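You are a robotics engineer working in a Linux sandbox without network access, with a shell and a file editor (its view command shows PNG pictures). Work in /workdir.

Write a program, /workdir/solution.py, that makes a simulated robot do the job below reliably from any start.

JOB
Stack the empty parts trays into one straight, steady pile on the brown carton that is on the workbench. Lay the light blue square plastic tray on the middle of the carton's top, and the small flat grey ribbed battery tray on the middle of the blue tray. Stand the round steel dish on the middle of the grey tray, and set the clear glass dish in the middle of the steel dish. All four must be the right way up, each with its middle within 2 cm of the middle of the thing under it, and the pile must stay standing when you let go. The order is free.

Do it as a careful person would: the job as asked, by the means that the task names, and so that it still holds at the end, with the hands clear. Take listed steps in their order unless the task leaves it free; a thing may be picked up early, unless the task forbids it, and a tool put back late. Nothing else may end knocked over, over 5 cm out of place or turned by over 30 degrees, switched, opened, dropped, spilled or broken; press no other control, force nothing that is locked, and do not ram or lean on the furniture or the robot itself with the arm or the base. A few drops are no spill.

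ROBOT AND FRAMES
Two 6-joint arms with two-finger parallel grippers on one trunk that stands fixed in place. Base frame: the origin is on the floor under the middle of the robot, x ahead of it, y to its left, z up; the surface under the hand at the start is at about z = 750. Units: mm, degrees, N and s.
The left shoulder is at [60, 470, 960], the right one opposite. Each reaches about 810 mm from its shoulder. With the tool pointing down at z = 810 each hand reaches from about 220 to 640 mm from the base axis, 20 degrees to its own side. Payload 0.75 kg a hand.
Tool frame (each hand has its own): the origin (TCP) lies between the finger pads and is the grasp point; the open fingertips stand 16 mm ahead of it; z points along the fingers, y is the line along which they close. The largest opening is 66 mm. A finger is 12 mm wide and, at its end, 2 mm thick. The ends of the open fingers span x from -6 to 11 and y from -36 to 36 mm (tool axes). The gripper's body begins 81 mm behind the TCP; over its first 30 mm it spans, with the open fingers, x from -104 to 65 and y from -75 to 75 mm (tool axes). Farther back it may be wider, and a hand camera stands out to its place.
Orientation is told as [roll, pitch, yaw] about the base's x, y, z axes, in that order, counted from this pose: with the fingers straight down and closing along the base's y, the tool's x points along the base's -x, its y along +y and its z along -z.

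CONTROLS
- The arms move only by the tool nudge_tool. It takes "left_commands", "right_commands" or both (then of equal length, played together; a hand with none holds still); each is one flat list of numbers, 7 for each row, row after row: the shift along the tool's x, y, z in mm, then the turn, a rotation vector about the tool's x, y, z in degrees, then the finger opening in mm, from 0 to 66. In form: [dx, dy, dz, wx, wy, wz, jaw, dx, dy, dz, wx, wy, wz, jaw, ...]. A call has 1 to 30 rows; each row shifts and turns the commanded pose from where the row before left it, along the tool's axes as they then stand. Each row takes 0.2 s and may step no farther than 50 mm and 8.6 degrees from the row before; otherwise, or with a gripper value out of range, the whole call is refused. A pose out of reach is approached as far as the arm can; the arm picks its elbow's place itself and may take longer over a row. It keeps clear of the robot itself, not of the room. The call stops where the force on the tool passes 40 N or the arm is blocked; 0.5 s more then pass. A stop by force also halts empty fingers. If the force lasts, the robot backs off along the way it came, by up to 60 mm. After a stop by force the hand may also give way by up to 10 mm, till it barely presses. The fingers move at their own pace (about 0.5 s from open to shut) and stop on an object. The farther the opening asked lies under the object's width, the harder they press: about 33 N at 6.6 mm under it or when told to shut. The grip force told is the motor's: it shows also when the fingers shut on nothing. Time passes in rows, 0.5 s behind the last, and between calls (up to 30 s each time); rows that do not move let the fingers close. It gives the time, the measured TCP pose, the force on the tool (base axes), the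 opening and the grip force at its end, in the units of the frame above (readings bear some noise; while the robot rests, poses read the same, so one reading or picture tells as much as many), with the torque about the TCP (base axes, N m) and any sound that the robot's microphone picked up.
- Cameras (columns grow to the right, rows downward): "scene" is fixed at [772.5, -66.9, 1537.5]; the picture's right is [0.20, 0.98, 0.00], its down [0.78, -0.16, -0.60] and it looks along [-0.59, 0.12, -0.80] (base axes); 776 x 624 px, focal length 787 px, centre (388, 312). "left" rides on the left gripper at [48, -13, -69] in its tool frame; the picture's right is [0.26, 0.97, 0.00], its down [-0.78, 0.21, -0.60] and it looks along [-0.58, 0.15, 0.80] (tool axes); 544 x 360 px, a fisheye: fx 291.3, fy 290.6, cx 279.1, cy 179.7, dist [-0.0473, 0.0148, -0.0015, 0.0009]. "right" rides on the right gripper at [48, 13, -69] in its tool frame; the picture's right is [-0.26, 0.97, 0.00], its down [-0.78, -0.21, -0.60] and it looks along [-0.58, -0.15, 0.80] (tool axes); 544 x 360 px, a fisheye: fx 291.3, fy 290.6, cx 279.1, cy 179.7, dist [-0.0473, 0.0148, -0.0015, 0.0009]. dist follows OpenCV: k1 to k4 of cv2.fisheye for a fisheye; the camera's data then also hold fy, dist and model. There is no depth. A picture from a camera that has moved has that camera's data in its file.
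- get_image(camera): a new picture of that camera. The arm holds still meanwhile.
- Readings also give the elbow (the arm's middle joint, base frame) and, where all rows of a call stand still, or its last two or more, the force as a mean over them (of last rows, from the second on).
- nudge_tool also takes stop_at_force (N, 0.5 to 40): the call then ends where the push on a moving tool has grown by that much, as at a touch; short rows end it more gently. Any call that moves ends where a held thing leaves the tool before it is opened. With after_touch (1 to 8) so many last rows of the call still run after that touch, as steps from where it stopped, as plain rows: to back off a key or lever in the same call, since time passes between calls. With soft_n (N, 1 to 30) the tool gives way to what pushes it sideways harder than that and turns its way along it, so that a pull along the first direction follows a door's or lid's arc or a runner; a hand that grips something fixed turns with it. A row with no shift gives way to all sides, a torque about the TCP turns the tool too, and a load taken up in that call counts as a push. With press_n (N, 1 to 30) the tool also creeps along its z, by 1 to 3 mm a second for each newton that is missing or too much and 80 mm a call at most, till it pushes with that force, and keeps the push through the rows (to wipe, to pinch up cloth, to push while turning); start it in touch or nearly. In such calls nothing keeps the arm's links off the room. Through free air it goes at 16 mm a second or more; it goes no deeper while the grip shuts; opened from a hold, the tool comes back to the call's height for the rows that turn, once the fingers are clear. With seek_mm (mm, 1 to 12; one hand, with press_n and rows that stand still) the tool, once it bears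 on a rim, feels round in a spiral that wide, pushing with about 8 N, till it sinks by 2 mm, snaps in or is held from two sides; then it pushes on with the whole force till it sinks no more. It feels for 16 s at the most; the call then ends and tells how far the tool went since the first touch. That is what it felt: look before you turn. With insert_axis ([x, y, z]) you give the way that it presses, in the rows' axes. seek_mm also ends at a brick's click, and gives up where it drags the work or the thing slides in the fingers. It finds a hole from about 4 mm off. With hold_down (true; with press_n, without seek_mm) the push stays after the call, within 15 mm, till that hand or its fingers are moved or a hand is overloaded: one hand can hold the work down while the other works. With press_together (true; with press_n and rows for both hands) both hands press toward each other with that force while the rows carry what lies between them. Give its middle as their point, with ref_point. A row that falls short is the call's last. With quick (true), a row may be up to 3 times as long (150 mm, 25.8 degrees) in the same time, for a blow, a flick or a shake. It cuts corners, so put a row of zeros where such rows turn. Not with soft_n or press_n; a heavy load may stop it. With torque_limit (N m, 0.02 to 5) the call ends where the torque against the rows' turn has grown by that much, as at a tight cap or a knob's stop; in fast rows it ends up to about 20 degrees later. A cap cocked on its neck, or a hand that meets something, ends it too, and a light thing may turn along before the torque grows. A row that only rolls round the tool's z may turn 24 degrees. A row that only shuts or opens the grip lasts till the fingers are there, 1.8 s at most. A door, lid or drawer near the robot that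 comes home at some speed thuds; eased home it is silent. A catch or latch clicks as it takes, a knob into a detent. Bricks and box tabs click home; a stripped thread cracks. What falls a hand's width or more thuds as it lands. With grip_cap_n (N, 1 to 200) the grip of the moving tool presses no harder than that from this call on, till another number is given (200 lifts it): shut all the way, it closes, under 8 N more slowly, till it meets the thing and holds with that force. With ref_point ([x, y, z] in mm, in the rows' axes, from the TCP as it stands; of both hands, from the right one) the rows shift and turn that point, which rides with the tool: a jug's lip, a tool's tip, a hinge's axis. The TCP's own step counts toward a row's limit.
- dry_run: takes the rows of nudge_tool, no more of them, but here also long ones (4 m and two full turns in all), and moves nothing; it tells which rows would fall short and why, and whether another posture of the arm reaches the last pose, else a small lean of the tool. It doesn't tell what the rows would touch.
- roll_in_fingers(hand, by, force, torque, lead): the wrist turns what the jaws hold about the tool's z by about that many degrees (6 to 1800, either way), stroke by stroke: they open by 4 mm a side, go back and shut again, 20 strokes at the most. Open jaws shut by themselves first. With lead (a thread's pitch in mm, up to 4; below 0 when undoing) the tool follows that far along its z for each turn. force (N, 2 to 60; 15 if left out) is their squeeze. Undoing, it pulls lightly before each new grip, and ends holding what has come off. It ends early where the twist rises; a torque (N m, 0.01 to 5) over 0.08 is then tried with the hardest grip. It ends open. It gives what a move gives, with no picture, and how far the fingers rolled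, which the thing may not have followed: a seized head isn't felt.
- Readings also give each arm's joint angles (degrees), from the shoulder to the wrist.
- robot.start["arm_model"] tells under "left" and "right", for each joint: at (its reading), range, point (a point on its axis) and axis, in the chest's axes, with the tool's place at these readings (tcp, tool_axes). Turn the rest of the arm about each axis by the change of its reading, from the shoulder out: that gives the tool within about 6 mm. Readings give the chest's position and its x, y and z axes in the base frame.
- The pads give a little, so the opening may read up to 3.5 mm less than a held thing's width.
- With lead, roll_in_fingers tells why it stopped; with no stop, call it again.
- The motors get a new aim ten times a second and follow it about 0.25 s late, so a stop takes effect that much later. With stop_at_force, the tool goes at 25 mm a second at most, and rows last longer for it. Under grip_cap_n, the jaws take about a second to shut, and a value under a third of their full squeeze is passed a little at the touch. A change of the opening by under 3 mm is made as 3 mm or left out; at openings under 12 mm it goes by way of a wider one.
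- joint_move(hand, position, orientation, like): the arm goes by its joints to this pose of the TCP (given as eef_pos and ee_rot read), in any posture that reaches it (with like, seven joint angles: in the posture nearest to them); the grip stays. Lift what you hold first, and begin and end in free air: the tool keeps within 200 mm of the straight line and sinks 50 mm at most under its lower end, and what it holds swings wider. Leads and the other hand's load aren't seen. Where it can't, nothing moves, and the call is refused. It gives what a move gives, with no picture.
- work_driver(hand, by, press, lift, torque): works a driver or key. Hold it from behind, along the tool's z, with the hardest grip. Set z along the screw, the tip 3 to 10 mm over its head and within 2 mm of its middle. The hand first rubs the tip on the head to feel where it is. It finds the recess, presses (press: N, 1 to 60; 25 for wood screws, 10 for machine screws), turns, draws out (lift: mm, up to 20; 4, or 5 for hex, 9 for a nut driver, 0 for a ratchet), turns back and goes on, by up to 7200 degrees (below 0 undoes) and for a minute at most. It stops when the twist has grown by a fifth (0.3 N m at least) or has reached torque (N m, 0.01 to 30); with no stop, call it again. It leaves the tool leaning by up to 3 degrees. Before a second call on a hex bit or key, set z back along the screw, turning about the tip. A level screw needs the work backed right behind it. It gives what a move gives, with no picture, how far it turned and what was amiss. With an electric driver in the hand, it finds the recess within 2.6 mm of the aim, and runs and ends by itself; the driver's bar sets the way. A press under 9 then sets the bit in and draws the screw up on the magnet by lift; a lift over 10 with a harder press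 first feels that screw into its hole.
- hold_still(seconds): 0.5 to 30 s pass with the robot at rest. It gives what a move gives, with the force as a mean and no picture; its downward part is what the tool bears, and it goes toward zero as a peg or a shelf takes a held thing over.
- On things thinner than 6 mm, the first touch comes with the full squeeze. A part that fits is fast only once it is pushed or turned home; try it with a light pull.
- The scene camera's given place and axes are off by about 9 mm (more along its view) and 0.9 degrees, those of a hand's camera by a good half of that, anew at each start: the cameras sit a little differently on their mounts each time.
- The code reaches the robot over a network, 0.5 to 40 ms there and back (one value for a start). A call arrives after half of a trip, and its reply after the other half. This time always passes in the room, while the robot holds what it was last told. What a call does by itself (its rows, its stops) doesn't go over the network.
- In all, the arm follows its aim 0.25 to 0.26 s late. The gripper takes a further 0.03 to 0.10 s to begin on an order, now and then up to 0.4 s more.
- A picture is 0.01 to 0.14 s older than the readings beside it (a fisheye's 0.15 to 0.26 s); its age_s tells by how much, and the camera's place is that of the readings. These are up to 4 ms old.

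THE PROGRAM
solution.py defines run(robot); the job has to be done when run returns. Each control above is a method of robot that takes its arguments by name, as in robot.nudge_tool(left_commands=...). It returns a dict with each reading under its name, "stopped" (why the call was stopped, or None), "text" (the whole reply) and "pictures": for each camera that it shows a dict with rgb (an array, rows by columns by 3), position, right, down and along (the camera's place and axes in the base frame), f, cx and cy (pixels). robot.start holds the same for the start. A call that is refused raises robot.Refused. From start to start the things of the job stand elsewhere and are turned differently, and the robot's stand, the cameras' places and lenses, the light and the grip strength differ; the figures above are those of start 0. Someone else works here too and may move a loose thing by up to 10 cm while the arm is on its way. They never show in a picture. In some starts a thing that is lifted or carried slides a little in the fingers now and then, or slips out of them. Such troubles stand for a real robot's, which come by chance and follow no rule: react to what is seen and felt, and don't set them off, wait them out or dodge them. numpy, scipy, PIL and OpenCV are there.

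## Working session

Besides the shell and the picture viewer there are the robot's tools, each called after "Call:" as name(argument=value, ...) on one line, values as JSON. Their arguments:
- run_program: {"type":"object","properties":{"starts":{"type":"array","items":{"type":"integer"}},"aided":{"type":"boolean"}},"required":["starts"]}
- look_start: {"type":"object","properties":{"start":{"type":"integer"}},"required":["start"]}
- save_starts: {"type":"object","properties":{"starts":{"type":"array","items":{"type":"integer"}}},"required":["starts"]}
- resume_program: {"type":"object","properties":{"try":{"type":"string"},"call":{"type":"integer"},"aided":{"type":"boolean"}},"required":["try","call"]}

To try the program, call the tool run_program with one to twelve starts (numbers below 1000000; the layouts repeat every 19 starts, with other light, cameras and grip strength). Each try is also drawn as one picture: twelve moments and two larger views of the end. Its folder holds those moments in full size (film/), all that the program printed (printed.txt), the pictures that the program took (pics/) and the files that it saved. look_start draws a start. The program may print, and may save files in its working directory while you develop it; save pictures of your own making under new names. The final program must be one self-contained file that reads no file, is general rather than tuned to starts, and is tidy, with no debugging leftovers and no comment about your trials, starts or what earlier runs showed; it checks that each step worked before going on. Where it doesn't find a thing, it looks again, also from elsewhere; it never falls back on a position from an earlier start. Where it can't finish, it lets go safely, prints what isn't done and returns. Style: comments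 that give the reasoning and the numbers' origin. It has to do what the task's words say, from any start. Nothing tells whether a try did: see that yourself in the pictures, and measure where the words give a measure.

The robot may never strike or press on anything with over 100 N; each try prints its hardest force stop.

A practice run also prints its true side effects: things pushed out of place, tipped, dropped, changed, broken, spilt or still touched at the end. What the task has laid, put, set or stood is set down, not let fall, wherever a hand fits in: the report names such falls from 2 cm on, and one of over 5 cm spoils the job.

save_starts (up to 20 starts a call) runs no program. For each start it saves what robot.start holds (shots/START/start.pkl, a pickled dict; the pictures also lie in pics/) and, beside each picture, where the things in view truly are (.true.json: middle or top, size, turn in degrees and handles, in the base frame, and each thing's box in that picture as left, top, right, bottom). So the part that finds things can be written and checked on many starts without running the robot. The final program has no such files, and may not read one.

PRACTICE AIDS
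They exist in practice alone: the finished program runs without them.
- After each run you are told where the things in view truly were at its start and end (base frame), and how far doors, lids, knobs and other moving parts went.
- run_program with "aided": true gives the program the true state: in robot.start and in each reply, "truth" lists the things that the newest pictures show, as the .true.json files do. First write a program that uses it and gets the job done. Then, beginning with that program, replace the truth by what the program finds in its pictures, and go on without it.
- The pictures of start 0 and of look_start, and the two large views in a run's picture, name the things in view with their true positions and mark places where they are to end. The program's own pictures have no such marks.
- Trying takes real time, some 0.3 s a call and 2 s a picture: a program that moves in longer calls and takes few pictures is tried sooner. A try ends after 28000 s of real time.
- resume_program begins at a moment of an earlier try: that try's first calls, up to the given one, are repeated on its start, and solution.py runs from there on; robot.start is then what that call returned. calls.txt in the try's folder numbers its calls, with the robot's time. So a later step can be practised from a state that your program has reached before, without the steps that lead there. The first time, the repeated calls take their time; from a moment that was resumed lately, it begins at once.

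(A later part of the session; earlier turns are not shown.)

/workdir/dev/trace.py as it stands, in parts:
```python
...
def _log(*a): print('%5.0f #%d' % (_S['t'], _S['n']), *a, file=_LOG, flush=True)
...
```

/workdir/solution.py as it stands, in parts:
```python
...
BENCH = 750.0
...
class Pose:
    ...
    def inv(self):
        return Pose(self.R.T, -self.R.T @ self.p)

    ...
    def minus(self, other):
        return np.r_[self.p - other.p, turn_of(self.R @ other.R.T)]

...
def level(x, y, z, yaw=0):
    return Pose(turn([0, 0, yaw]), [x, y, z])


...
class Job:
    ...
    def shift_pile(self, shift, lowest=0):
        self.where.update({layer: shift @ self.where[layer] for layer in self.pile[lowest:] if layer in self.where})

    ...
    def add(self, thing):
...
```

```bash
cd /workdir && cat src/60_job.py
```

```text
TRIES = 8
ON_PILE = BENCH + 45
PINCH = level(3.5, 0, 12)


class Hold:
    def __init__(self, arm, thing, origin, taken, way_out):
        self.arm, self.thing, self.origin, self.way_out = arm, thing, origin, way_out
        self.taken = self.pose = taken
        self.score = 0.7
        self.view = None


class Job:
    def __init__(self, robot):
        self.robot = robot
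        self.arms = [Arm(robot, side) for side in ('left', 'right')]
        self.either = dict.fromkeys(self.arms, 0)
        self.where = {}
        self.pile = [CARTON]
        self.handled = set()
        self.lost = set()
        self.failed = []
        self.scene_shift = None
        self.held = None
        self.tries = dict.fromkeys(ORDER, 0)

    # Moving about.

    def skyline(self):
        return max([BENCH + 54] + [pose.p[2] + thing.height for thing, pose in self.where.items()
                                   if not (self.held and thing is self.held.thing)])

    def travel(self, arm, pose, jaw=None):
        hang = arm.tool.p[2] - self.held.thing.body(arm.tool @ self.held.pose)[:, 2].min() if self.held else 20
        height = max(self.skyline() + hang + 30, min(arm.tool.p[2], pose.p[2]))
        speed = 110 if self.held else 200
        if arm.tool.beside(pose) > 25 or np.abs(pose.minus(arm.tool)[3:]).max() > 15:
            if arm.tool.p[2] < height - 5:
                arm.move(arm.tool.raised(height - arm.tool.p[2]), speed=80, within=8)
            if pose.p[2] < height - 5:
                arm.move(pose.raised(height - pose.p[2]), jaw, speed)
                speed = 80
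        arm.move(pose, jaw, speed)

    def park(self, arm):
        pose = Pose(DOWN, [310, 400 * arm.sign, 960])
        if arm.tool.beside(pose) > 30:
            self.travel(arm, pose, 66)

    def look_at(self, arm, point, distance, swing=0):
        self.park(next(other for other in self.arms if other is not arm))
        self.travel(arm, look_pose(arm, np.array(point, float), distance, swing), 66)
        return arm.look()

    # Finding things.

    def scene(self):
        picture = self.robot.get_image(camera='scene')['pictures']['scene']
        view = View(picture, camera_of(picture).moved(self.scene_shift if self.scene_shift is not None else (0, 0, 0)))
        view.wood = view.bench_tint()
        return view

    def sightings(self, view, thing):
        """(fit, height of its support) for everything in the picture that may be this thing, best first."""
        places = [(BENCH, WORKSPACE, False)]
        if thing is BLUE:
            places.append((BENCH + REEL.height, WORKSPACE, False))
        if thing in self.handled:
            for layer in self.pile:
                at = self.where[layer].p
                places.append((at[2] + layer.seat, at[:2] + np.outer([-1, 1], [layer.radius] * 2), layer is not CARTON))
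        load = [self.where[CARTON].inv() @ self.where[layer] for layer in self.pile[1:] if thing is CARTON]
        bodies = [layer.body(pose) for layer, pose in zip(self.pile[1:], load)]
        found, last = [], self.where.get(thing)
        for z, region, piled in places:
            guesses = list(likely_poses(view, thing, z, region))
            if last and abs(last.p[2] - z) < 4:
                near = last.p[:2] + [[-60, -60], [60, 60]]
                guesses += [last] + [pose for off in (-15, 0, 15) for pose in likely_poses(view, thing, z + off, near, 2)]
            if load:
                guesses += [pose @ load[0].inv() for pose in likely_poses(view, BLUE, z + CARTON.height)]
            found += [(f, z) for f in search(view, thing, z, guesses, piled, bodies)]
        return sorted(found, key=lambda s: 0.004 * abs(s[0].pose.p[2] - s[1]) - quality(s[0]))

    def note(self, thing, pose):
        before = self.where.get(thing, pose)
        pose = pose @ level(0, 0, 0, wrap(before.yaw - pose.yaw) - (0 if thing.round else wrap(before.yaw - pose.yaw, 180)))
        if thing is CARTON:
            self.shift_pile(pose @ before.inv())
        if thing is BLUE and thing not in self.handled and pose.p[2] > BENCH + 30:
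            self.where[REEL] = level(*pose.p[:2], BENCH)
        self.where[thing] = pose

    def shift_pile(self, shift, lowest=0):
        self.where.update({layer: shift @ self.where[layer] for layer in self.pile[lowest:] if layer in self.where})

    def survey(self, view, thing):
        """Notes roughly where the thing is; False unless the picture leaves little doubt."""
        for found, z in self.sightings(view, thing)[:1]:
            self.note(thing, level(*found.pose.p[:2], z, found.pose.yaw))
            return found.score > 0.58
        return False

    def search_views(self):
        for arm in self.arms:
            self.park(arm)
        yield self.scene()
        for ys in ((0, 150, 300), (-150, -300), (450,), (-450,)):
            for x, y in itertools.product((320, 480), ys):
                yield self.look_at(self.arms[y < 0], (x, y, BENCH), 320)

    def find(self, thing):
        """Looks with the scene camera, then all over the bench with the hands, and checks likely places from close by."""
        checked = []
        for i, view in enumerate(self.search_views()):
            for found, z in self.sightings(view, thing):
                if found.score > (0.5 if i else 0.35) and all(found.pose.beside(other) > 40 for other in checked):
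                    checked.append(found.pose)
                    self.note(thing, level(*found.pose.p[:2], z, found.pose.yaw))
                    if self.inspect(self.arms[int(found.pose.p[1] < 0)], thing):
                        return
        self.lost.add(thing)

    def settle(self, arm, view, thing, found, z, yaw=None):
        """Notes the thing's pose from a close view; what is known to stand level also corrects the arm's readings."""
        if z > ON_PILE:
            self.note(thing, found.pose if found.pose.tilt > 3 else level(*found.pose.p, found.pose.yaw))
        elif thing is GLASS:
            self.note(thing, level(*found.pose.p[:2], z))
        else:
            self.note(thing, arm.learn_level(view, found, z, yaw))

    def inspect(self, arm, thing, swing=0):
        """Measures the thing with the hand's camera from close by; returns that view, or None if it is not there."""
        missed = False
        self.lost.add(thing)
        for looks in range(1, 6):
            before = self.where[thing]
            top = before.p + [0, 0, thing.height]
            view = self.look_at(arm, top, 150 + 1.25 * thing.radius + 80 * missed, swing + 25 * missed)
            sure = [(found, z) for found, z in self.sightings(view, thing)
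                    if found.score > (0.65 if thing is not CARTON and z < ON_PILE else 0.48 if missed else 0.6)]
            if not sure and missed:
                return None
            missed = not sure
            if missed:
                continue
            found, z = sure[0]
            turned = wrap(before.yaw - found.pose.yaw, 180)
            untouched = not thing.round and abs(turned) < 10 and found.pose.beside(before) < 45
            self.settle(arm, view, thing, found, z, found.pose.yaw + turned if untouched else None)
            step = (self.where[thing].p - before.p) * [1, 1, 0]
            if self.scene_shift is None and thing is CARTON and np.linalg.norm(step) < 50:
                self.scene_shift = step
                for other in set(self.where) - {thing} - self.handled:
                    self.where[other] = self.where[other].moved(step)
            if np.linalg.norm(step) < 45 and (found.pose.tilt < 3 or looks > 1):
                self.lost.remove(thing)
                return view
        return None

    def inspect_pile(self, arm):
        """Measures every layer that shows, and takes the top one off the list unless it sits well."""
        for swing in (0, -25):
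            view = self.inspect(arm, CARTON, swing)
            if view is None:
                raise Trouble('the carton is not where it was last seen')
            for i, layer in enumerate(self.pile[1:], 1):
                rest = view.without(*(upper.body(self.where[upper]) for upper in self.pile[i + 1:]))
                pose, tilt = self.where[layer], 4 if layer is GLASS else 0.9
                found = track(rest, layer, believe(pose, (4, 4, 2, tilt, tilt, 3)), True, around(pose, 6))
                top = layer is self.pile[-1]
                if self.sits_well(layer, found) if top else found.score > 0.6 and found.seen > 0.35 and layer is not GREY:
                    self.shift_pile(level(*found.pose.p[:2], pose.p[2], found.pose.yaw) @ pose.inv(), i)
                    if top:
                        return
            if self.pile == [CARTON]:
                return
        top = self.pile.pop()
        raise Trouble(f'the {top} does not sit well on the {top.under}')

    def sits_well(self, thing, found):
        under = self.where[thing.under]
        slack = 1 if self.tries[thing] < 3 else 1.6
        off, high = found.pose.beside(under), found.pose.p[2] - under.p[2] - thing.under.seat
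        return (found.score > 0.45 and off < 10 * slack and abs(high) < 5 * slack
                and found.pose.tilt < (8 if thing is GLASS else 4.5) * slack)

    # Planning.

    def seat_goals(self, thing):
        goals = seats(thing, self.where[thing.under])
        if thing is not BLUE or GREY not in self.where:
            return [(goal, 0) for goal in goals]
        onward = [best_plan(self.either, GREY, self.where[GREY], [(seat, 0) for seat in seats(GREY, goal)], self.where).cost
                  for goal in goals[:12]]
        return [(goal, min(cost, 9) + 1.5 * (i % 6 > 0)) for i, (goal, cost) in enumerate(zip(goals, 2 * onward))]

    def free_spots(self, thing, near):
        view = self.scene()
        spots = [np.array([x, y, BENCH]) for x in range(250, 560, 20) for y in range(-400, 401, 20)]
        taken = []
        for spot in sorted(spots, key=lambda spot: np.linalg.norm(spot[:2] - near)):
            if (all(np.linalg.norm(spot - other) > 50 for other in taken)
                    and all(other.gap(at.raised(BENCH - at.p[2]), [spot])[0] > thing.radius + 25
                            for other, at in self.where.items() if other is not thing)
                    and is_bare(view, spot, thing.radius + 15)):
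                taken.append(spot)
                yield spot

    def plan(self, thing, arms):
        """Straight to the pile where that is comfortable, else first to a free spot from which it is."""
        start, goals = self.where[thing], self.seat_goals(thing)
        direct = best_plan(arms, thing, start, goals, self.where, self.failed)
        if direct.cost - min(extra for _, extra in goals) < 6.5:
            return direct
        stops = []
        for spot in itertools.islice(self.free_spots(thing, (330, 0)), 4):
            for yaw in range(0, 180, 180 if thing.round else 30):
                onward = best_plan(self.either, thing, level(*spot, yaw), goals, self.where).cost
                if onward < direct.cost - 2:
                    stops += [(level(*spot, yaw + more), onward) for more in range(0, 360, 30 if thing.round else 180)]
        relay = best_plan(arms, thing, start, stops, self.where, self.failed)
        return relay if relay.cost < direct.cost + 2 else direct

    # Handling.

    def pick(self, plan, thing):
        arm, grip = plan.arm, thing.grip
        piled = self.where[thing].p[2] > ON_PILE

        def above(gap):
            pose = self.where[thing]
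            return (pose @ plan.grasp).moved(pose.R @ plan.way_out * (grip.depth + gap))

        self.travel(arm, above(18), grip.opening)
        for gap in (18, 5, 5, 5):
            if gap < 18:
                arm.move(above(gap), speed=40, within=1.5)
            view, pose = arm.look(), self.where[thing]
            tilt = 0.5 if thing is GLASS else 1.5
            found = track(view, thing, believe(pose, (7, 7, 3, tilt, tilt, 3)), piled, around(pose, 8))
            if found.score < thing.sure or spread(found.weight) > 3 or found.pose.beside(pose) > 22:
                raise Trouble(f'the {thing} is no longer under the hand')
            self.settle(arm, view, thing, found, pose.p[2])
            if gap == 5 and arm.tool.beside(above(gap)) < 3:
                break
        goal = above(-grip.depth - 1.5)
        arm.move(goal, speed=30, touching=True)
        if arm.tool.p[2] > goal.p[2] + 4 + grip.depth / 3:
            raise Trouble(f'the fingers did not get down beside the wall of the {thing}')
        arm.set_jaw(grip.shut)
        self.handled.add(thing)
        taken = plan.grasp.inv()
        taken.p[2] = (arm.tool.inv() @ self.where[thing]).p[2]
        self.held = Hold(arm, thing, self.where[thing], taken, plan.grasp.R.T @ plan.way_out)
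        if not grip.width[0] < arm.opening < grip.width[1] and thing is not STEEL:
            self.let_go(self.held.origin.p[2])
            raise Trouble(f'the fingers shut to {arm.opening:.1f} mm, which is not the {thing}')
        arm.move(arm.tool.raised(22), speed=40, within=8)
        self.confirm_hold()

    def check_hold(self):
        """Measures how the thing sits in the fingers now, and keeps the view; False if it is not seen there."""
        held = self.held
        for least in (held.score - 0.15, 0.55, 0.45):
            view, tool = held.arm.look(), held.arm.tool
            pinch, taken = tool @ PINCH, tool @ held.taken
            firm = track(view, held.thing, believe(taken, (2.5, 0.7, 1.5, 2, 1.5, 1), pinch), True)
            slides = [pinch @ level(0, 0, 0).moved((x, 0, z, 0, angle, 0)) @ PINCH.inv() @ held.taken
                      for x, z, angle in itertools.product((-6, 0, 6), (0, 5), (-12, 0, 12))]
            slid = track(view, held.thing, believe(taken, (5, 1, 4, 4, 6, 2), pinch), True,
                         slides if firm.score < held.score - 0.08 else [firm.pose])
            found = slid if slid.score > firm.score + 0.06 else firm
            if found.score > least:
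                held.pose, held.score = tool.inv() @ found.pose, max(found.score, 0.7)
                held.taken = held.pose if found is slid else held.taken
                held.view = view
                return True
            held.arm.set_jaw(held.thing.grip.shut)
        return False

    def confirm_hold(self):
        if not self.check_hold():
            raise Trouble(f'the {self.held.thing} is not seen in the fingers')

    def over(self, goal, height):
        """The tool's pose that has the held thing level at that height over its goal."""
        return goal.raised(height) @ self.held.pose.inv()

    def choose_goal(self, goals):
        """The goal that is most comfortable with the present grasp; the first one if none is in reach."""
        arm, thing = self.held.arm, self.held.thing
        costs = [grasp_cost(arm, thing, goal, self.held.pose.inv(), self.where) + extra
                 if easy_way(arm, arm.tool, self.over(goal, 0)) else np.inf for goal, extra in goals]
        return goals[np.argmin(costs)][0], min(costs) < np.inf

    def marks(self):
        """The layers by which the pile is sighted, each with the last view less whatever covers that layer."""
        held = self.held
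        for mark in {BLUE: [CARTON], GLASS: [BLUE, STEEL]}.get(held.thing, [BLUE, CARTON]):
            covers = [layer.body(self.where[layer]) for layer in self.pile[self.pile.index(mark) + 1:]]
            covers += [] if mark is STEEL else [held.thing.body(held.arm.tool @ held.pose)]
            yield mark, held.view.without(*covers)

    def sight_pile(self, weight):
        """Corrects the pile's place by a new picture; returns the new weight, or None if the picture disagrees."""
        self.confirm_hold()
        fixed = False
        for mark, view in self.marks():
            if mark is CARTON and fixed:
                break
            before = self.where[mark]
            found = track(view, mark, Belief(before, loosened(weight, (1.2, 1.2, 1, 0.3, 0.3, 0.5))), True, around(before, 7))
            if found.seen > 0.08 and found.score > mark.sure:
                self.shift_pile(level(*found.pose.p[:2], before.p[2], found.pose.yaw) @ before.inv())
                weight, fixed = found.weight, spread(found.weight) < 2
            elif found.seen > 0.08 and not fixed:
                return None
        return weight

    def vantage(self, goal):
        """A tool pose above the goal, shifted so that the held thing leaves edges of the pile free in both directions."""
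        arm, thing = self.held.arm, self.held.thing
        mark, pose = (CARTON, self.where[CARTON]) if thing is BLUE else (BLUE, self.where[BLUE])
        blind = self.held.view.without(thing.body(self.held.view.camera @ arm.mount.inv() @ self.held.pose))

        def shown(pile):
            along = mark.top[blind.free(blind.project(pile(mark.top[:, :3]))), 3:5]
            return np.linalg.eigvalsh(along.T @ along)[0] / len(mark.top)

        def worth(offset):
            tool = self.over(goal.moved(offset), 50)
            blind.camera = tool @ arm.mount
            least = min(shown(pile) for pile in around(pose, 10))
            return min(least, 0.12) - np.linalg.norm(offset) / 2000 - min(strain(arm, tool), 20) / 200

        offsets = [(r * np.cos(a), r * np.sin(a), 0) for r in (0, 25, 50, 75) for a in np.radians(range(0, 360, 30))
                   if goal.p[0] + r * np.cos(a) - thing.radius > PLATFORM_FRONT + 15]
        return self.over(goal.moved(max(offsets, key=worth, default=(0, 0, 0))), 50)

    def line_up(self, seat, weight, confirmed):
        """Brings the held thing to just over its seat; False if a picture on the way shows the pile elsewhere."""
        arm, thing = self.held.arm, self.held.thing
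        rim = thing.under.height - thing.under.seat
        for gap in (25, 6, 6, 6, 6):
            arm.move(self.over(self.where[CARTON] @ seat, rim + gap), speed=60 if gap > 6 else 40,
                     within=1.5 if gap == 6 else 4)
            sighted = self.sight_pile(weight)
            if sighted is None and not confirmed:
                return False
            weight = weight if sighted is None else sighted
            error = (arm.tool @ self.held.pose).minus(self.where[CARTON] @ seat)
            if gap == 6 and np.hypot(*error[:2]) < (2 if rim else 3) and np.abs(error[3:]).max() < 3:
                break
        return True

    def lower(self, goal):
        """Lowers the held thing till it stands; returns how far above the goal it has come to rest."""
        arm = self.held.arm
        for depth in (3, 6, 9):
            aim = self.over(goal, -depth)
            arm.move(aim, speed=30, touching=True)
            if arm.tool.p[2] > aim.p[2] + 2.5:
                break
        self.check_hold()
        return (arm.tool @ self.held.pose).p[2] - goal.p[2]

    def let_go(self, z):
        arm, thing, way_out = self.held.arm, self.held.thing, self.held.way_out
        pose = arm.tool @ self.held.pose
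        self.where[thing], self.held = level(*pose.p[:2], z, pose.yaw), None
        arm.relax()
        arm.set_jaw(arm.opening + 6 if thing is GREY else thing.grip.opening - 4)
        arm.move(arm.tool.moved(arm.tool.R @ way_out * (thing.grip.depth + 20)), speed=40)

    def stack(self, goal):
        arm, thing = self.held.arm, self.held.thing
        seat, last_seen = self.where[CARTON].inv() @ goal, None
        for _ in range(5):
            before = self.where[CARTON]
            self.travel(arm, self.vantage(before @ seat))
            weight = self.sight_pile(believe(before, (7, 7, 2, 1, 1, 2)).weight)
            if weight is None or spread(weight) > 4 or self.where[CARTON].beside(before) > 22:
                self.note(CARTON, before)
                self.travel(arm, self.over(self.held.origin, self.skyline() + 50 - self.held.origin.p[2]))
                if not self.survey(self.scene(), CARTON):
                    self.note(CARTON, before)
                    raise Trouble('the pile is not seen')
                goal, in_reach = self.choose_goal(self.seat_goals(thing))
                if not in_reach:
                    raise Trouble(f'the pile is out of reach as the {thing} is held')
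                seat = self.where[CARTON].inv() @ goal
                continue
            confirmed, last_seen = last_seen and self.where[CARTON].beside(last_seen) < 4, self.where[CARTON]
            if self.line_up(seat, weight, confirmed):
                goal = self.where[CARTON] @ seat
                if -6 < self.lower(goal) < (4 if thing is GREY else 6.5):
                    self.let_go(goal.p[2])
                    self.pile.append(thing)
                    return
        raise Trouble(f'the {thing} does not go down onto its seat')

    def set_aside(self, goal):
        self.travel(self.held.arm, self.over(goal, 20))
        self.check_hold()
        if self.lower(goal) < -6:
            goal = level(*goal.p[:2], BENCH, goal.yaw)
            self.lower(goal)
        self.let_go(goal.p[2])

    def add(self, thing):
        for missing in [other for other in ORDER if other in self.lost]:
            self.find(missing)
            if missing in self.lost and missing in (CARTON, thing):
                raise Trouble(f'the {missing} is nowhere to be seen')
        arm = self.plan(thing, self.either).arm or self.arms[int(self.where[thing].p[1] < 0)]
        for loyalty in (1.5, np.inf):
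            self.inspect_pile(arm)
            if not self.inspect(arm, thing):
                raise Trouble(f'the {thing} is not where it was last seen')
            plan = self.plan(thing, {other: 0 if other is arm else loyalty for other in self.arms})
            if plan.arm is None:
                raise Trouble(f'neither arm can take the {thing} to the pile')
            if plan.arm is arm:
                break
            arm = plan.arm
        self.failed.append(plan)
        self.pick(plan, thing)
        if plan.goal.p[2] == BENCH:
            self.set_aside(plan.goal)
        else:
            self.stack(plan.goal)
            self.inspect_pile(arm)
        self.failed = []

    def recover(self):
        """Frees the hand: what it still holds goes back where it came from, or to a free spot if that is taken."""
        if not self.held:
            return
        thing, origin = self.held.thing, self.held.origin
        if self.held.arm.opening < thing.grip.width[0]:
            self.held = None
            self.lost.add(thing)
            return
        goals = [(origin, 100)]
        if CARTON.gap(self.where[CARTON], thing.body(origin)).min() < 5:
            goals += [(level(*spot, yaw), 0) for spot in itertools.islice(self.free_spots(thing, origin.p[:2]), 6)
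                      for yaw in range(0, 360, 30)]
        self.set_aside(self.choose_goal(goals)[0])

    def run(self):
        for arm in self.arms:
            self.park(arm)
        view = self.scene()
        self.lost = {thing for thing in ORDER if not self.survey(view, thing)}
        while len(self.pile) < len(ORDER):
            thing = ORDER[len(self.pile)]
            self.tries[thing] += 1
            if self.tries[thing] > TRIES:
                break
            try:
                self.recover()
                self.add(thing)
            except (Trouble, self.robot.Refused) as trouble:
                print(f'Trouble: {trouble}.')
        for step in (self.recover, *(lambda arm=arm: self.park(arm) for arm in self.arms)):
            try:
                step()
            except (Trouble, self.robot.Refused) as trouble:
                print(f'Trouble: {trouble}.')
        for thing in ORDER[len(self.pile):]:
            print(f'Not done: the {thing} is not on the {thing.under}.')


def run(robot):
    Job(robot).run()
```

```bash
cd /workdir && cat dev/trace.py dev/build.sh dev/sum.py dev/ed.py dev/show.py dev/lg.sh; ls runs
```

```text
# ---- development trace ----
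import pickle, time, traceback
RELEASE = False
np.set_printoptions(precision=1, suppress=True, linewidth=200)
_LOG = open('log.txt', 'w'); _S = {'truth': None, 't': 0, 'n': 0, 'k': -1, 'job': None, 'views': []}
_NAME = {BLUE: 'board holder', GREY: 'battery tray', STEEL: 'steel parts dish', GLASS: 'glass dish', CARTON: 'sensor board carton'}
def _log(*a): print('%5.0f #%d' % (_S['t'], _S['n']), *a, file=_LOG, flush=True)
def _true(thing):
    for t in _S['truth'] or []:
        if t['name'] == _NAME.get(thing): return t
def _vs(thing, pose):
    t = _true(thing)
    if not t: return 'at %s y%.0f t%.1f' % (pose.p, pose.yaw, pose.tilt)
    return 'err %s yaw %.0f tilt %.1f/%d' % (pose([0, 0, thing.height / 2]) - t['centre'], 0 if thing.round else wrap(pose.yaw - t['yaw'], 180), pose.tilt, t['tilt'])
class _Spy:
    def __init__(s, r): s.r = r; s.start = r.start; s.Refused = r.Refused
    def __getattr__(s, k):
        f = getattr(s.r, k)
        def g(**kw):
            o = f(**kw); _S['n'] += 1; _S['k'] += k == 'get_image'
            _S['truth'] = o.get('truth', _S['truth']); _S['t'] = o.get('t', _S['t'])
            if k == 'nudge_tool':
                _S['reply'] = o
                if o['stopped']: _log('STOPPED', o['stopped'])
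                side = 'left' if 'left_commands' in kw else 'right'
                if np.linalg.norm(o[side + '_ft_force']) > 33: _log('   force', o[side + '_ft_force'])
            return o
        return g
def _wrap(cls, name, before=None, after=None):
    f = getattr(cls, name)
    def g(self, *a, **k):
        if before: before(self, *a, **k)
        o = f(self, *a, **k)
        if after: after(self, o, *a, **k)
        return o
    setattr(cls, name, g)
_track = track
def track(view, thing, belief, piled=False, starts=()):
    o = _track(view, thing, belief, piled, starts); expected = belief.pose
    job = _S['job']; role = 'hold' if job.held and job.held.thing is thing else 'track'
    _log('  ', role + ('*' if len(starts) > 9 else '+' if role == 'hold' and starts else ''), thing, '%.2f %.2f s%.0f' % (o.score, o.seen, o.surprise), o.pose.minus(expected), _vs(thing, o.pose), 'sp%.1f' % np.sqrt(np.linalg.eigvalsh(np.linalg.inv(o.weight)[:2, :2]).max()))
    _S['views'].append((_S['n'], thing.name, (view.camera.R, view.camera.p), (expected.R, expected.p), (o.pose.R, o.pose.p), np.packbits(view.hidden), (piled, view.wood, role), belief.weight, _true(thing), _S['k']))
    return o
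def _sight(self, o, view, thing):
    _log('   sight', thing, ' | '.join('%.2f %.2f z%d %s' % (f.score, f.seen, z, _vs(thing, f.pose)) for f, z in o[:1] + [x for x in o if x[0].pose.beside(o[0][0].pose) > 8][:1]))
    _S['views'].append((_S['n'], thing.name, (view.camera.R, view.camera.p), None, None, np.packbits(view.hidden), view.wood, None, _true(thing), _S['k']))
_wrap(Job, 'sightings', after=_sight)
def _plan(self, p, thing, *a):
    if p.arm is None: return _log('PLAN', thing, 'NONE')
    a, b = p.arm.posture(self.where[thing] @ p.grasp), p.arm.posture(p.goal @ p.grasp)
    _log('PLAN', thing, p.arm.side, '%.1f' % p.cost, 'lean %.0f' % np.degrees(np.arctan2(abs(p.grasp.R[2, 0]), abs(p.grasp.R[2, 2]))), np.round(a), np.round(b), 'goal', p.goal.p, '%.0f' % p.goal.yaw)
_wrap(Job, 'plan', after=_plan)
_wrap(Job, 'vantage', after=lambda self, o, goal: _log('vantage', (o @ self.held.pose).p - goal.p))
for _n in ('pick', 'line_up', 'lower', 'let_go', 'inspect_pile', 'find', 'set_aside'):
    _wrap(Job, _n, before=(lambda n: lambda self, *a: _log(n))(_n))
def _state(self, o, *a):
    out = []
    for th in self.pile:
        t = _true(th)
        if t: out.append('%s %s t%d' % (th.name[:5], np.array(t['centre']) - [0, 0, th.height / 2], t['tilt']))
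    _log('PILE', *out)
_wrap(Job, 'inspect_pile', after=_state)
_wrap(Arm, 'set_jaw', after=lambda self, o, jaw: _log('   jaw', jaw, self.opening, _S['reply'][self.side + '_finger_force'], 'bias', self.bias))
def _moved(self, o, pose, jaw=None, speed=120, within=None, touching=False):
    e = self.tool.minus(pose)
    if touching or (within and np.linalg.norm(e[:3]) > 2) or np.linalg.norm(e[:3]) > 9: _log('   move', 'touch' if touching else '', e)
_wrap(Arm, 'move', after=_moved)
def _sent(self, o, *a, **k):
    if _S.get('release'):
        self.robot.get_image(camera=self.side); t = _true(_S['release'][0])
        _log('   release', self.tool.minus(_S['release'][1]), 'w', self.opening, t and (t['centre'], t['tilt']), _S['reply'][self.side + '_ft_force'])
if RELEASE:
    _wrap(Arm, 'send', after=_sent)
    _wrap(Job, 'let_go', before=lambda self, z: _S.update(release=(self.held.thing, self.held.arm.tool)) or _sent(self.held.arm, 0), after=lambda *a: _S.update(release=None))
_print = print
def print(*a, **k):
    if 'file' not in k: _log('PRINT', *a)
    _print(*a, **k)
def run(robot):
    t0 = time.process_time()
    try: _S['job'] = Job(_Spy(robot)); _S['job'].run()
    except Exception: _log(traceback.format_exc()); raise
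    finally: _log('cpu %.0f' % (time.process_time() - t0)); pickle.dump((_S['views'], {k: {a: b for a, b in v.items() if a != 'rgb'} for k, v in robot.start['pictures'].items()}), open('views.pkl', 'wb'))
#!/bin/sh
cd /workdir; if [ "$1" = final ]; then cat src/*.py > solution.py; else cat src/*.py dev/trace.py > solution.py; fi; python3 -m py_compile solution.py && wc -l solution.py
"""compact summary of runs: python3 dev/sum.py 012 [-v]"""
import sys,glob,re,numpy as np
def vec(s): return np.array([float(x) for x in s.split()])
for d in sorted(glob.glob(f'/workdir/runs/{sys.argv[1]}*'),key=lambda d:int(d.split('start')[-1])):
    L=open(d+'/log.txt').read().split('\n'); print('==',d.split('/')[-1],[l for l in L if l.strip()][-1].strip())
    hold=None;rel=None;n=0;plan='';sc={};pile=''
    for l in L:
        t=l.split(None,2)
        if len(t)<3 or not t[1].startswith('#'):
            if l.strip(): print('   ',l[:200])
            continue
        c,b=t[1],t[2]
        m=re.match(r'(hold[*+]?|track|sight) (carton|\w+ \w+) ([\d.]+) ([\d.]+).*?(?:err|at) \[(.*?)\](?: yaw (\S+) tilt (\S+))?',b)
        if b.startswith('PLAN'): plan=' '.join(b.split()[1:2]+b.split()[3:7])+(' RELAY' if ' 750. ]' in b or '750.]' in b else '')
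        elif b=='pick': n=0;sc={};pick=None
        elif m:
            e=vec(m[5]); sc.setdefault(m[1][:4]+m[2][:2],[]).append(float(m[3]))
            if m[1]=='hold': hold=(e,m[7],c,float(m[3]))
            elif m[1].startswith('hold'):
                if float(m[3])>hold[3]+0.06: print('   ',c,'slid from %.2f'%hold[3],re.sub(' +',' ',b)[:110]); hold=(e,m[7],c)
            elif m[1]=='track' and hold and hold[2]==c: rel=(hold[0]-e)[:2];n+=1; tilt=hold[1]; hold=(*hold[:2],None)
        elif b=='lower' and rel is not None: print('  ',c,plan,'| looks',n,'rel',rel.round(1),'tilt',tilt,'|',' '.join('%s %.2f'%(k,min(v)) for k,v in sc.items())); rel=None
        elif b.startswith(('PRINT','STOPPED','force','set_as')): print('   ',c,b[:150])
        elif b.startswith('PILE'): pile=b
    P=re.findall(r'(\w+) +\[(.*?)\] t(\d+)',pile); p=[vec(x[1]) for x in P]
    print('   END',' '.join('%s %.0f z%.1f t%s'%(P[i][0],np.linalg.norm((p[i]-p[i-1])[:2]),p[i][2],P[i][2]) for i in range(1,len(P))))
def sub(f,a,b,n=1):
    s=open(f).read(); assert a in s,(f,a); open(f,'w').write(s.replace(a,b,n))
def between(f,a,b,new):
    s=open(f).read(); i=s.index(a); j=s.index(b,i); open(f,'w').write(s[:i]+new+s[j:])
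T='src/20_things.py';V='src/30_vision.py';A='src/40_arm.py';P='src/50_plan.py';J='src/60_job.py';TR='dev/trace.py'
"""show.py cols scale run:call,call ... ; first call at or after each number"""
exec(open('/workdir/dev/views.py').read())
cols,scale=int(sys.argv[1]),float(sys.argv[2]); ims=[]
for arg in sys.argv[3:]:
    run,calls=arg.split(':'); V=load_views(run)
    for n in map(int,calls.split(',')):
        n=min(d['n'] for d in V if d['n']>=n); D=[d for d in V if d['n']==n]; best={}
        for d in D:
            if d['kind']=='track': best.setdefault(d['thing'],d['fit'])
            elif d['truth']:
                z=d['truth']['foot_top_z'][0]; F=list(search(d['view'],d['thing'],z,list(likely_poses(d['view'],d['thing'],z))))
                if F: best.setdefault(d['thing'],max(F,key=quality).pose)
        im=draw(D[0],list(best.items()),scale); ims.append(cv2.resize(im,None,fx=360*scale/im.shape[0],fy=360*scale/im.shape[0],interpolation=cv2.INTER_AREA) if D[0]['side']=='scene' else im)
sheet(ims,cols)
#!/bin/sh
# lg.sh run from to
awk -v a=$2 -v b=$3 '$2 ~ /^#/ {n=substr($2,2)+0; if(n>=a&&n<=b){$1="";print}}' /workdir/runs/$1/log.txt | sed 's/  */ /g; s/\[ /[/g; s/ tray//; s/ dish//; s/yaw 0 //' | cut -c1-135
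002_start6
003_start0
003_start14
003_start7
004_start0
005_start0
005_start7
006_start0
007_start2
008_start2
010_start0
011_start0
011_start1
012_start0
012_start1
012_start3
013_start15
013_start4
013_start5
013_start8
013_start9
014_start10
014_start11
014_start2
014_start4
014_start6
014_start7
015_start12
015_start13
015_start14
015_start16
015_start17
015_start18
015_start4
016_start12
016_start14
016_start17
016_start4
```

```bash
cd /workdir && cat > dev/inject_a.py <<'EOF'

# ---- development: force the way over a free spot, once per thing ----
_done = set(); _bp = best_plan
def best_plan(arms, thing, start, goals, where, failed=None):
    p = _bp(arms, thing, start, goals, where, failed or ())
    if failed is not None and thing not in _S['job'].handled and goals and goals[0][0].p[2] > BENCH + 1:
        p = p._replace(cost=p.cost + 12)
    return p
EOF
cat > dev/inject_b.py <<'EOF'

# ---- development: false belief of the pile after each pick; a first "does not sit well" for steel and glass ----
_done = set(); _sw = Job.sits_well; _st = Job.stack; _rng = np.random.default_rng(int(time.time()))
def _sits(self, thing, found):
    if thing in (STEEL, GLASS) and self.tries[thing] == 1: return False
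    return _sw(self, thing, found)
Job.sits_well = _sits
def _stack(self, goal):
    thing = self.held.thing
    if thing not in _done:
        _done.add(thing); a = _rng.uniform(0, 6.28); d = _rng.uniform(25, 80)
        c = self.where[CARTON]; new = level(c.p[0] + abs(d * np.cos(a)), c.p[1] + d * np.sin(a), c.p[2], c.yaw + _rng.uniform(-10, 10))
        shift = new @ c.inv(); _log('INJECT', new.minus(c)); self.shift_pile(shift); goal = shift @ goal
    return _st(self, goal)
Job.stack = _stack
EOF
cat src/*.py dev/trace.py dev/inject_a.py > solution.py && python3 -m py_compile solution.py
```

```text
(no output)
```

Call:
run_program(starts=[3,9,13], aided=true)

```text
start 3: the program ran to its end; ended at 363 s after 237 calls; force stops 0; side effects: none; picture: runs/017_start3/film.png
truly, at the start (base frame, mm): board holder middle [550.0, 270.0, 797.0], turned -180.0 degrees; sensor board carton middle [523.0, 53.0, 775.0], turned 139.0 degrees; battery tray middle [527.0, -216.0, 754.0], turned -180.0 degrees; steel parts dish middle [407.0, -294.0, 763.0], turned -4.0 degrees; glass dish middle [403.0, 245.0, 766.0], turned -119.0 degrees; wire reel middle [550.0, 270.0, 770.0], turned 180.0 degrees; cross screwdriver middle [740.0, 185.0, 765.0], turned -175.0 degrees; solder wire dispenser middle [636.0, -127.0, 758.0], turned 2.0 degrees; magnifying glass middle [720.0, 500.0, 759.0], turned -160.0 degrees; controller board middle [720.0, 0.0, 758.0], turned -83.0 degrees; antistatic brush middle [822.0, 110.0, 756.0], turned -172.0 degrees
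truly, at the end (base frame, mm): board holder middle [523.0, 52.0, 807.0], turned 139.0 degrees; sensor board carton middle [523.0, 53.0, 775.0], turned 139.0 degrees; battery tray middle [524.0, 52.0, 813.0], turned -131.0 degrees; steel parts dish middle [522.0, 52.0, 830.0], turned 78.0 degrees; glass dish middle [522.0, 52.0, 848.0], turned 161.0 degrees; wire reel middle [550.0, 270.0, 770.0], turned 180.0 degrees; cartridge fuse middle [645.0, -500.0, 753.0], turned -11.0 degrees; cartridge fuse middle [645.0, -550.0, 753.0], turned -11.0 degrees
truly, parts that move: fume extractor switch turns from -12 (shut) to 12 (open) degrees: -12 at the start, -12 to -12 on the way, -12 at the end; extractor rotor turns from 0 (shut) to 360 (open) degrees: 0 at the start, 0 to 0 on the way, 0 at the end

start 9: the program ran to its end; ended at 541 s after 377 calls; force stops 0; side effects: none; picture: runs/017_start9/film.png
truly, at the start (base frame, mm): board holder middle [500.0, 320.0, 797.0], turned 180.0 degrees; sensor board carton middle [420.0, 152.0, 775.0], turned 95.0 degrees; battery tray middle [366.0, -44.0, 754.0], turned 180.0 degrees; steel parts dish middle [454.0, -284.0, 763.0], turned 76.0 degrees; glass dish middle [371.0, 310.0, 766.0], turned 154.0 degrees; wire reel middle [500.0, 320.0, 770.0], turned 180.0 degrees; solder wire dispenser middle [586.0, -78.0, 758.0], turned 2.0 degrees; cross screwdriver middle [690.0, 235.0, 765.0], turned -175.0 degrees; controller board middle [670.0, 50.0, 758.0], turned -83.0 degrees; sensor board middle [670.0, -80.0, 756.0], turned -96.0 degrees
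truly, at the end (base frame, mm): board holder middle [426.0, 152.0, 807.0], turned -175.0 degrees; sensor board carton middle [420.0, 152.0, 775.0], turned 95.0 degrees; battery tray middle [430.0, 145.0, 813.0], turned -85.0 degrees; steel parts dish middle [433.0, 144.0, 830.0], turned 160.0 degrees; glass dish middle [433.0, 143.0, 848.0], turned 125.0 degrees; wire reel middle [500.0, 320.0, 770.0], turned 180.0 degrees; cartridge fuse middle [595.0, -450.0, 753.0], turned -11.0 degrees; cartridge fuse middle [595.0, -500.0, 753.0], turned -11.0 degrees; leather desk pad middle [474.0, -688.0, 751.0], turned -179.0 degrees; usb stick middle [639.0, -541.0, 754.0], turned -110.0 degrees; magnifying glass middle [670.0, 550.0, 759.0], turned -160.0 degrees; soldering iron cord middle [671.0, -288.0, 757.0]; rechargeable battery middle [700.0, -390.0, 757.0], turned 180.0 degrees
truly, parts that move: fume extractor switch turns from -12 (shut) to 12 (open) degrees: -12 at the start, -12 to -12 on the way, -12 at the end; extractor rotor turns from 0 (shut) to 360 (open) degrees: 0 at the start, 0 to 0 on the way, 0 at the end; temperature knob turns from 0 (shut) to 240 (open) degrees: 0 at the start, 0 to 0 on the way, 0 at the end
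Trouble: the fingers did not get down beside the wall of the blue tray.
Trouble: the fingers did not get down beside the wall of the blue tray.
Trouble: the fingers did not get down beside the wall of the grey tray.

start 13: the program ran to its end; ended at 363 s after 205 calls; force stops 0; side effects: parts dish on the floor; parts dish was dropped, not set down; picture: runs/017_start13/film.png
truly, at the start (base frame, mm): board holder middle [500.0, 220.0, 797.0], turned 180.0 degrees; sensor board carton middle [467.0, 5.0, 775.0], turned -165.0 degrees; battery tray middle [455.0, -153.0, 754.0], turned 180.0 degrees; steel parts dish middle [342.0, -262.0, 763.0], turned 90.0 degrees; glass dish middle [321.0, 139.0, 766.0], turned 36.0 degrees; wire reel middle [500.0, 220.0, 770.0], turned 180.0 degrees; solder wire dispenser middle [586.0, -178.0, 758.0], turned 2.0 degrees; sensor board middle [670.0, -180.0, 756.0], turned -96.0 degrees; controller board middle [670.0, -50.0, 758.0], turned -83.0 degrees; soldering iron cord middle [671.0, -388.0, 757.0]
truly, at the end (base frame, mm): board holder middle [469.0, 5.0, 807.0], turned 105.0 degrees; sensor board carton middle [467.0, 5.0, 775.0], turned -165.0 degrees; battery tray middle [467.0, 2.0, 813.0], turned -165.0 degrees; steel parts dish middle [321.0, 84.0, 13.0], turned 132.0 degrees; glass dish middle [321.0, 139.0, 766.0], turned 36.0 degrees; wire reel middle [500.0, 220.0, 770.0], turned 180.0 degrees; cartridge fuse middle [595.0, -550.0, 753.0], turned -11.0 degrees; magnifying glass middle [670.0, 450.0, 759.0], turned -160.0 degrees; solder wire dispenser middle [586.0, -178.0, 758.0], turned 2.0 degrees; cartridge fuse middle [595.0, -600.0, 753.0], turned -11.0 degrees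; soldering iron cord middle [671.0, -388.0, 757.0]
truly, parts that move: fume extractor switch turns from -12 (shut) to 12 (open) degrees: -12 at the start, -12 to -12 on the way, -12 at the end; extractor rotor turns from 0 (shut) to 360 (open) degrees: 0 at the start, 0 to 0 on the way, 0 at the end
Trouble: the right arm was stopped: stopped in row 7 (right hand): the held thing left the tool; the commanded pose is now the measured one.
Trouble: the steel dish is no longer under the hand.
Trouble: the right arm was stopped: stopped in row 13 (right hand): the held thing left the tool; the commanded pose is now the measured one.
Trouble: the steel dish is no longer under the hand.
Trouble: the steel dish is no longer under the hand.
Trouble: the steel dish is no longer under the hand.
Trouble: the steel dish is no longer under the hand.
Trouble: the steel dish is no longer under the hand.
Trouble: the steel dish is no longer under the hand.
Not done: the steel dish is not on the grey tray.
Not done: the glass dish is not on the steel dish.
```

```bash
cd /workdir && python3 dev/sum.py 017; cat runs/017_start13/printed.txt | head -20
```

```text
== 017_start3 363 #237 cpu 91
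    #19 set_aside
   #53 blue left 9.3 lean 22 | looks 3 rel [-0.4  0.4] tilt 0.2/0 | tracbl 0.72 holdbl 0.73 tracca 0.67
    #81 set_aside
   #117 grey right 4.1 lean 35 | looks 3 rel [0.2 0.3] tilt 0.1/0 | tracgr 0.71 holdgr 0.67 tracbl 0.79
    #140 set_aside
   #172 steel left 1.0 lean 14 | looks 3 rel [ 0.9 -0.1] tilt 0.1/0 | tracst 0.84 holdst 0.85 tracbl 0.79
    #196 set_aside
   #228 glass left 2.0 lean 22 | looks 3 rel [1.8 0.4] tilt 0.3/0 | tracgl 0.74 holdgl 0.70 tracbl 0.00 tracst 0.59
   END blue 1 z800.0 t0 grey 1 z809.0 t0 steel 2 z817.5 t0 glass 0 z832.0 t1
== 017_start9 541 #377 cpu 121
    #24 set_aside
    #28 slid from 0.58 hold* blue tray 0.79 0.61 s2 [-3.1 4.4 -2.7 -1.6 1.3 -0.2] err [ 6. -2.1 0.8] yaw -0 tilt 4.0/4 sp0.7
    #35 force [23.0, -23.6, -2.8]
    #54 PRINT Trouble: the fingers did not get down beside the wall of the blue tray.
    #69 PRINT Trouble: the fingers did not get down beside the wall of the blue tray.
   #105 blue left 7.1 lean 29 | looks 6 rel [0.4 0. ] tilt 0.4/1 | tracbl 0.78 holdbl 0.58 tracca 0.57
    #128 set_aside
    #167 PRINT Trouble: the fingers did not get down beside the wall of the grey tray.
    #185 set_aside
    #216 slid from 0.66 hold+ grey tray 0.73 0.73 s1 [ 0.7 1.8 0.1 -3.1 -0.4 -0.2] err [ 5.7 -12.6 -3.5] yaw -0 tilt 3.0/1 sp0.6
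    #229 slid from 0.63 hold+ grey tray 0.70 0.72 s1 [ 0.1 -0.6 1.5 -4.7 -0.9 0.3] err [ 8.3 -11.2 -1.5] yaw 0 tilt 3.5/4 sp0.6
   #233 grey left 1.2 lean 14 | looks 6 rel [ 0.9 -3.5] tilt 1.3/10 | tracgr 0.73 holdgr 0.63 tracbl 0.70
    #261 set_aside
   #303 steel left 0.3 lean 5 | looks 4 rel [2.6 0.4] tilt 0.3/1 | tracst 0.75 holdst 0.80 tracbl 0.87
    #329 set_aside
    #333 slid from 0.74 hold* glass dish 0.82 0.47 s1 [-0.6 -2.9 -3.4 -1.4 1.1 -0.3] err [ 5.7 -6.5 -1.1] yaw 0 tilt 1.2/2 sp2.1
   #368 glass left 0.3 lean 5 | looks 3 rel [2.2 0.1] tilt 0.1/2 | tracgl 0.75 holdgl 0.80 tracbl 0.88 tracst 0.57
   END blue 6 z800.0 t0 grey 8 z809.0 t0 steel 3 z817.5 t0 glass 1 z832.0 t1
== 017_start13 363 #205 cpu 130
   #34 blue left 16.1 lean 22 | looks 3 rel [ 0.2 -0.2] tilt 0.1/0 | tracbl 0.74 holdbl 0.71 tracca 0.60
    #63 STOPPED stopped in row 7 (right hand): the held thing left the tool; the commanded pose is now the measured one
    #63 PRINT Trouble: the right arm was stopped: stopped in row 7 (right hand): the held thing left the tool; the commanded pose is now the measured one.
   #92 grey right 3.6 lean 22 | looks 3 rel [ 0.8 -0.3] tilt 0.2/0 | tracgr 0.76 holdgr 0.72 tracbl 0.80
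    #109 PRINT Trouble: the steel dish is no longer under the hand.
    #128 set_aside
    #130 STOPPED stopped in row 13 (right hand): the held thing left the tool; the commanded pose is now the measured one
    #130 PRINT Trouble: the right arm was stopped: stopped in row 13 (right hand): the held thing left the tool; the commanded pose is now the measured one.
    #148 PRINT Trouble: the steel dish is no longer under the hand.
    #158 PRINT Trouble: the steel dish is no longer under the hand.
    #169 PRINT Trouble: the steel dish is no longer under the hand.
    #182 PRINT Trouble: the steel dish is no longer under the hand.
    #193 PRINT Trouble: the steel dish is no longer under the hand.
    #203 PRINT Trouble: the steel dish is no longer under the hand.
    #205 PRINT Not done: the steel dish is not on the grey tray.
    #205 PRINT Not done: the glass dish is not on the steel dish.
   END blue 2 z800.0 t0 grey 4 z809.0 t0
Trouble: the right arm was stopped: stopped in row 7 (right hand): the held thing left the tool; the commanded pose is now the measured one.
Trouble: the steel dish is no longer under the hand.
Trouble: the right arm was stopped: stopped in row 13 (right hand): the held thing left the tool; the commanded pose is now the measured one.
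Trouble: the steel dish is no longer under the hand.
Trouble: the steel dish is no longer under the hand.
Trouble: the steel dish is no longer under the hand.
Trouble: the steel dish is no longer under the hand.
Trouble: the steel dish is no longer under the hand.
Trouble: the steel dish is no longer under the hand.
Not done: the steel dish is not on the grey tray.
Not done: the glass dish is not on the steel dish.
```

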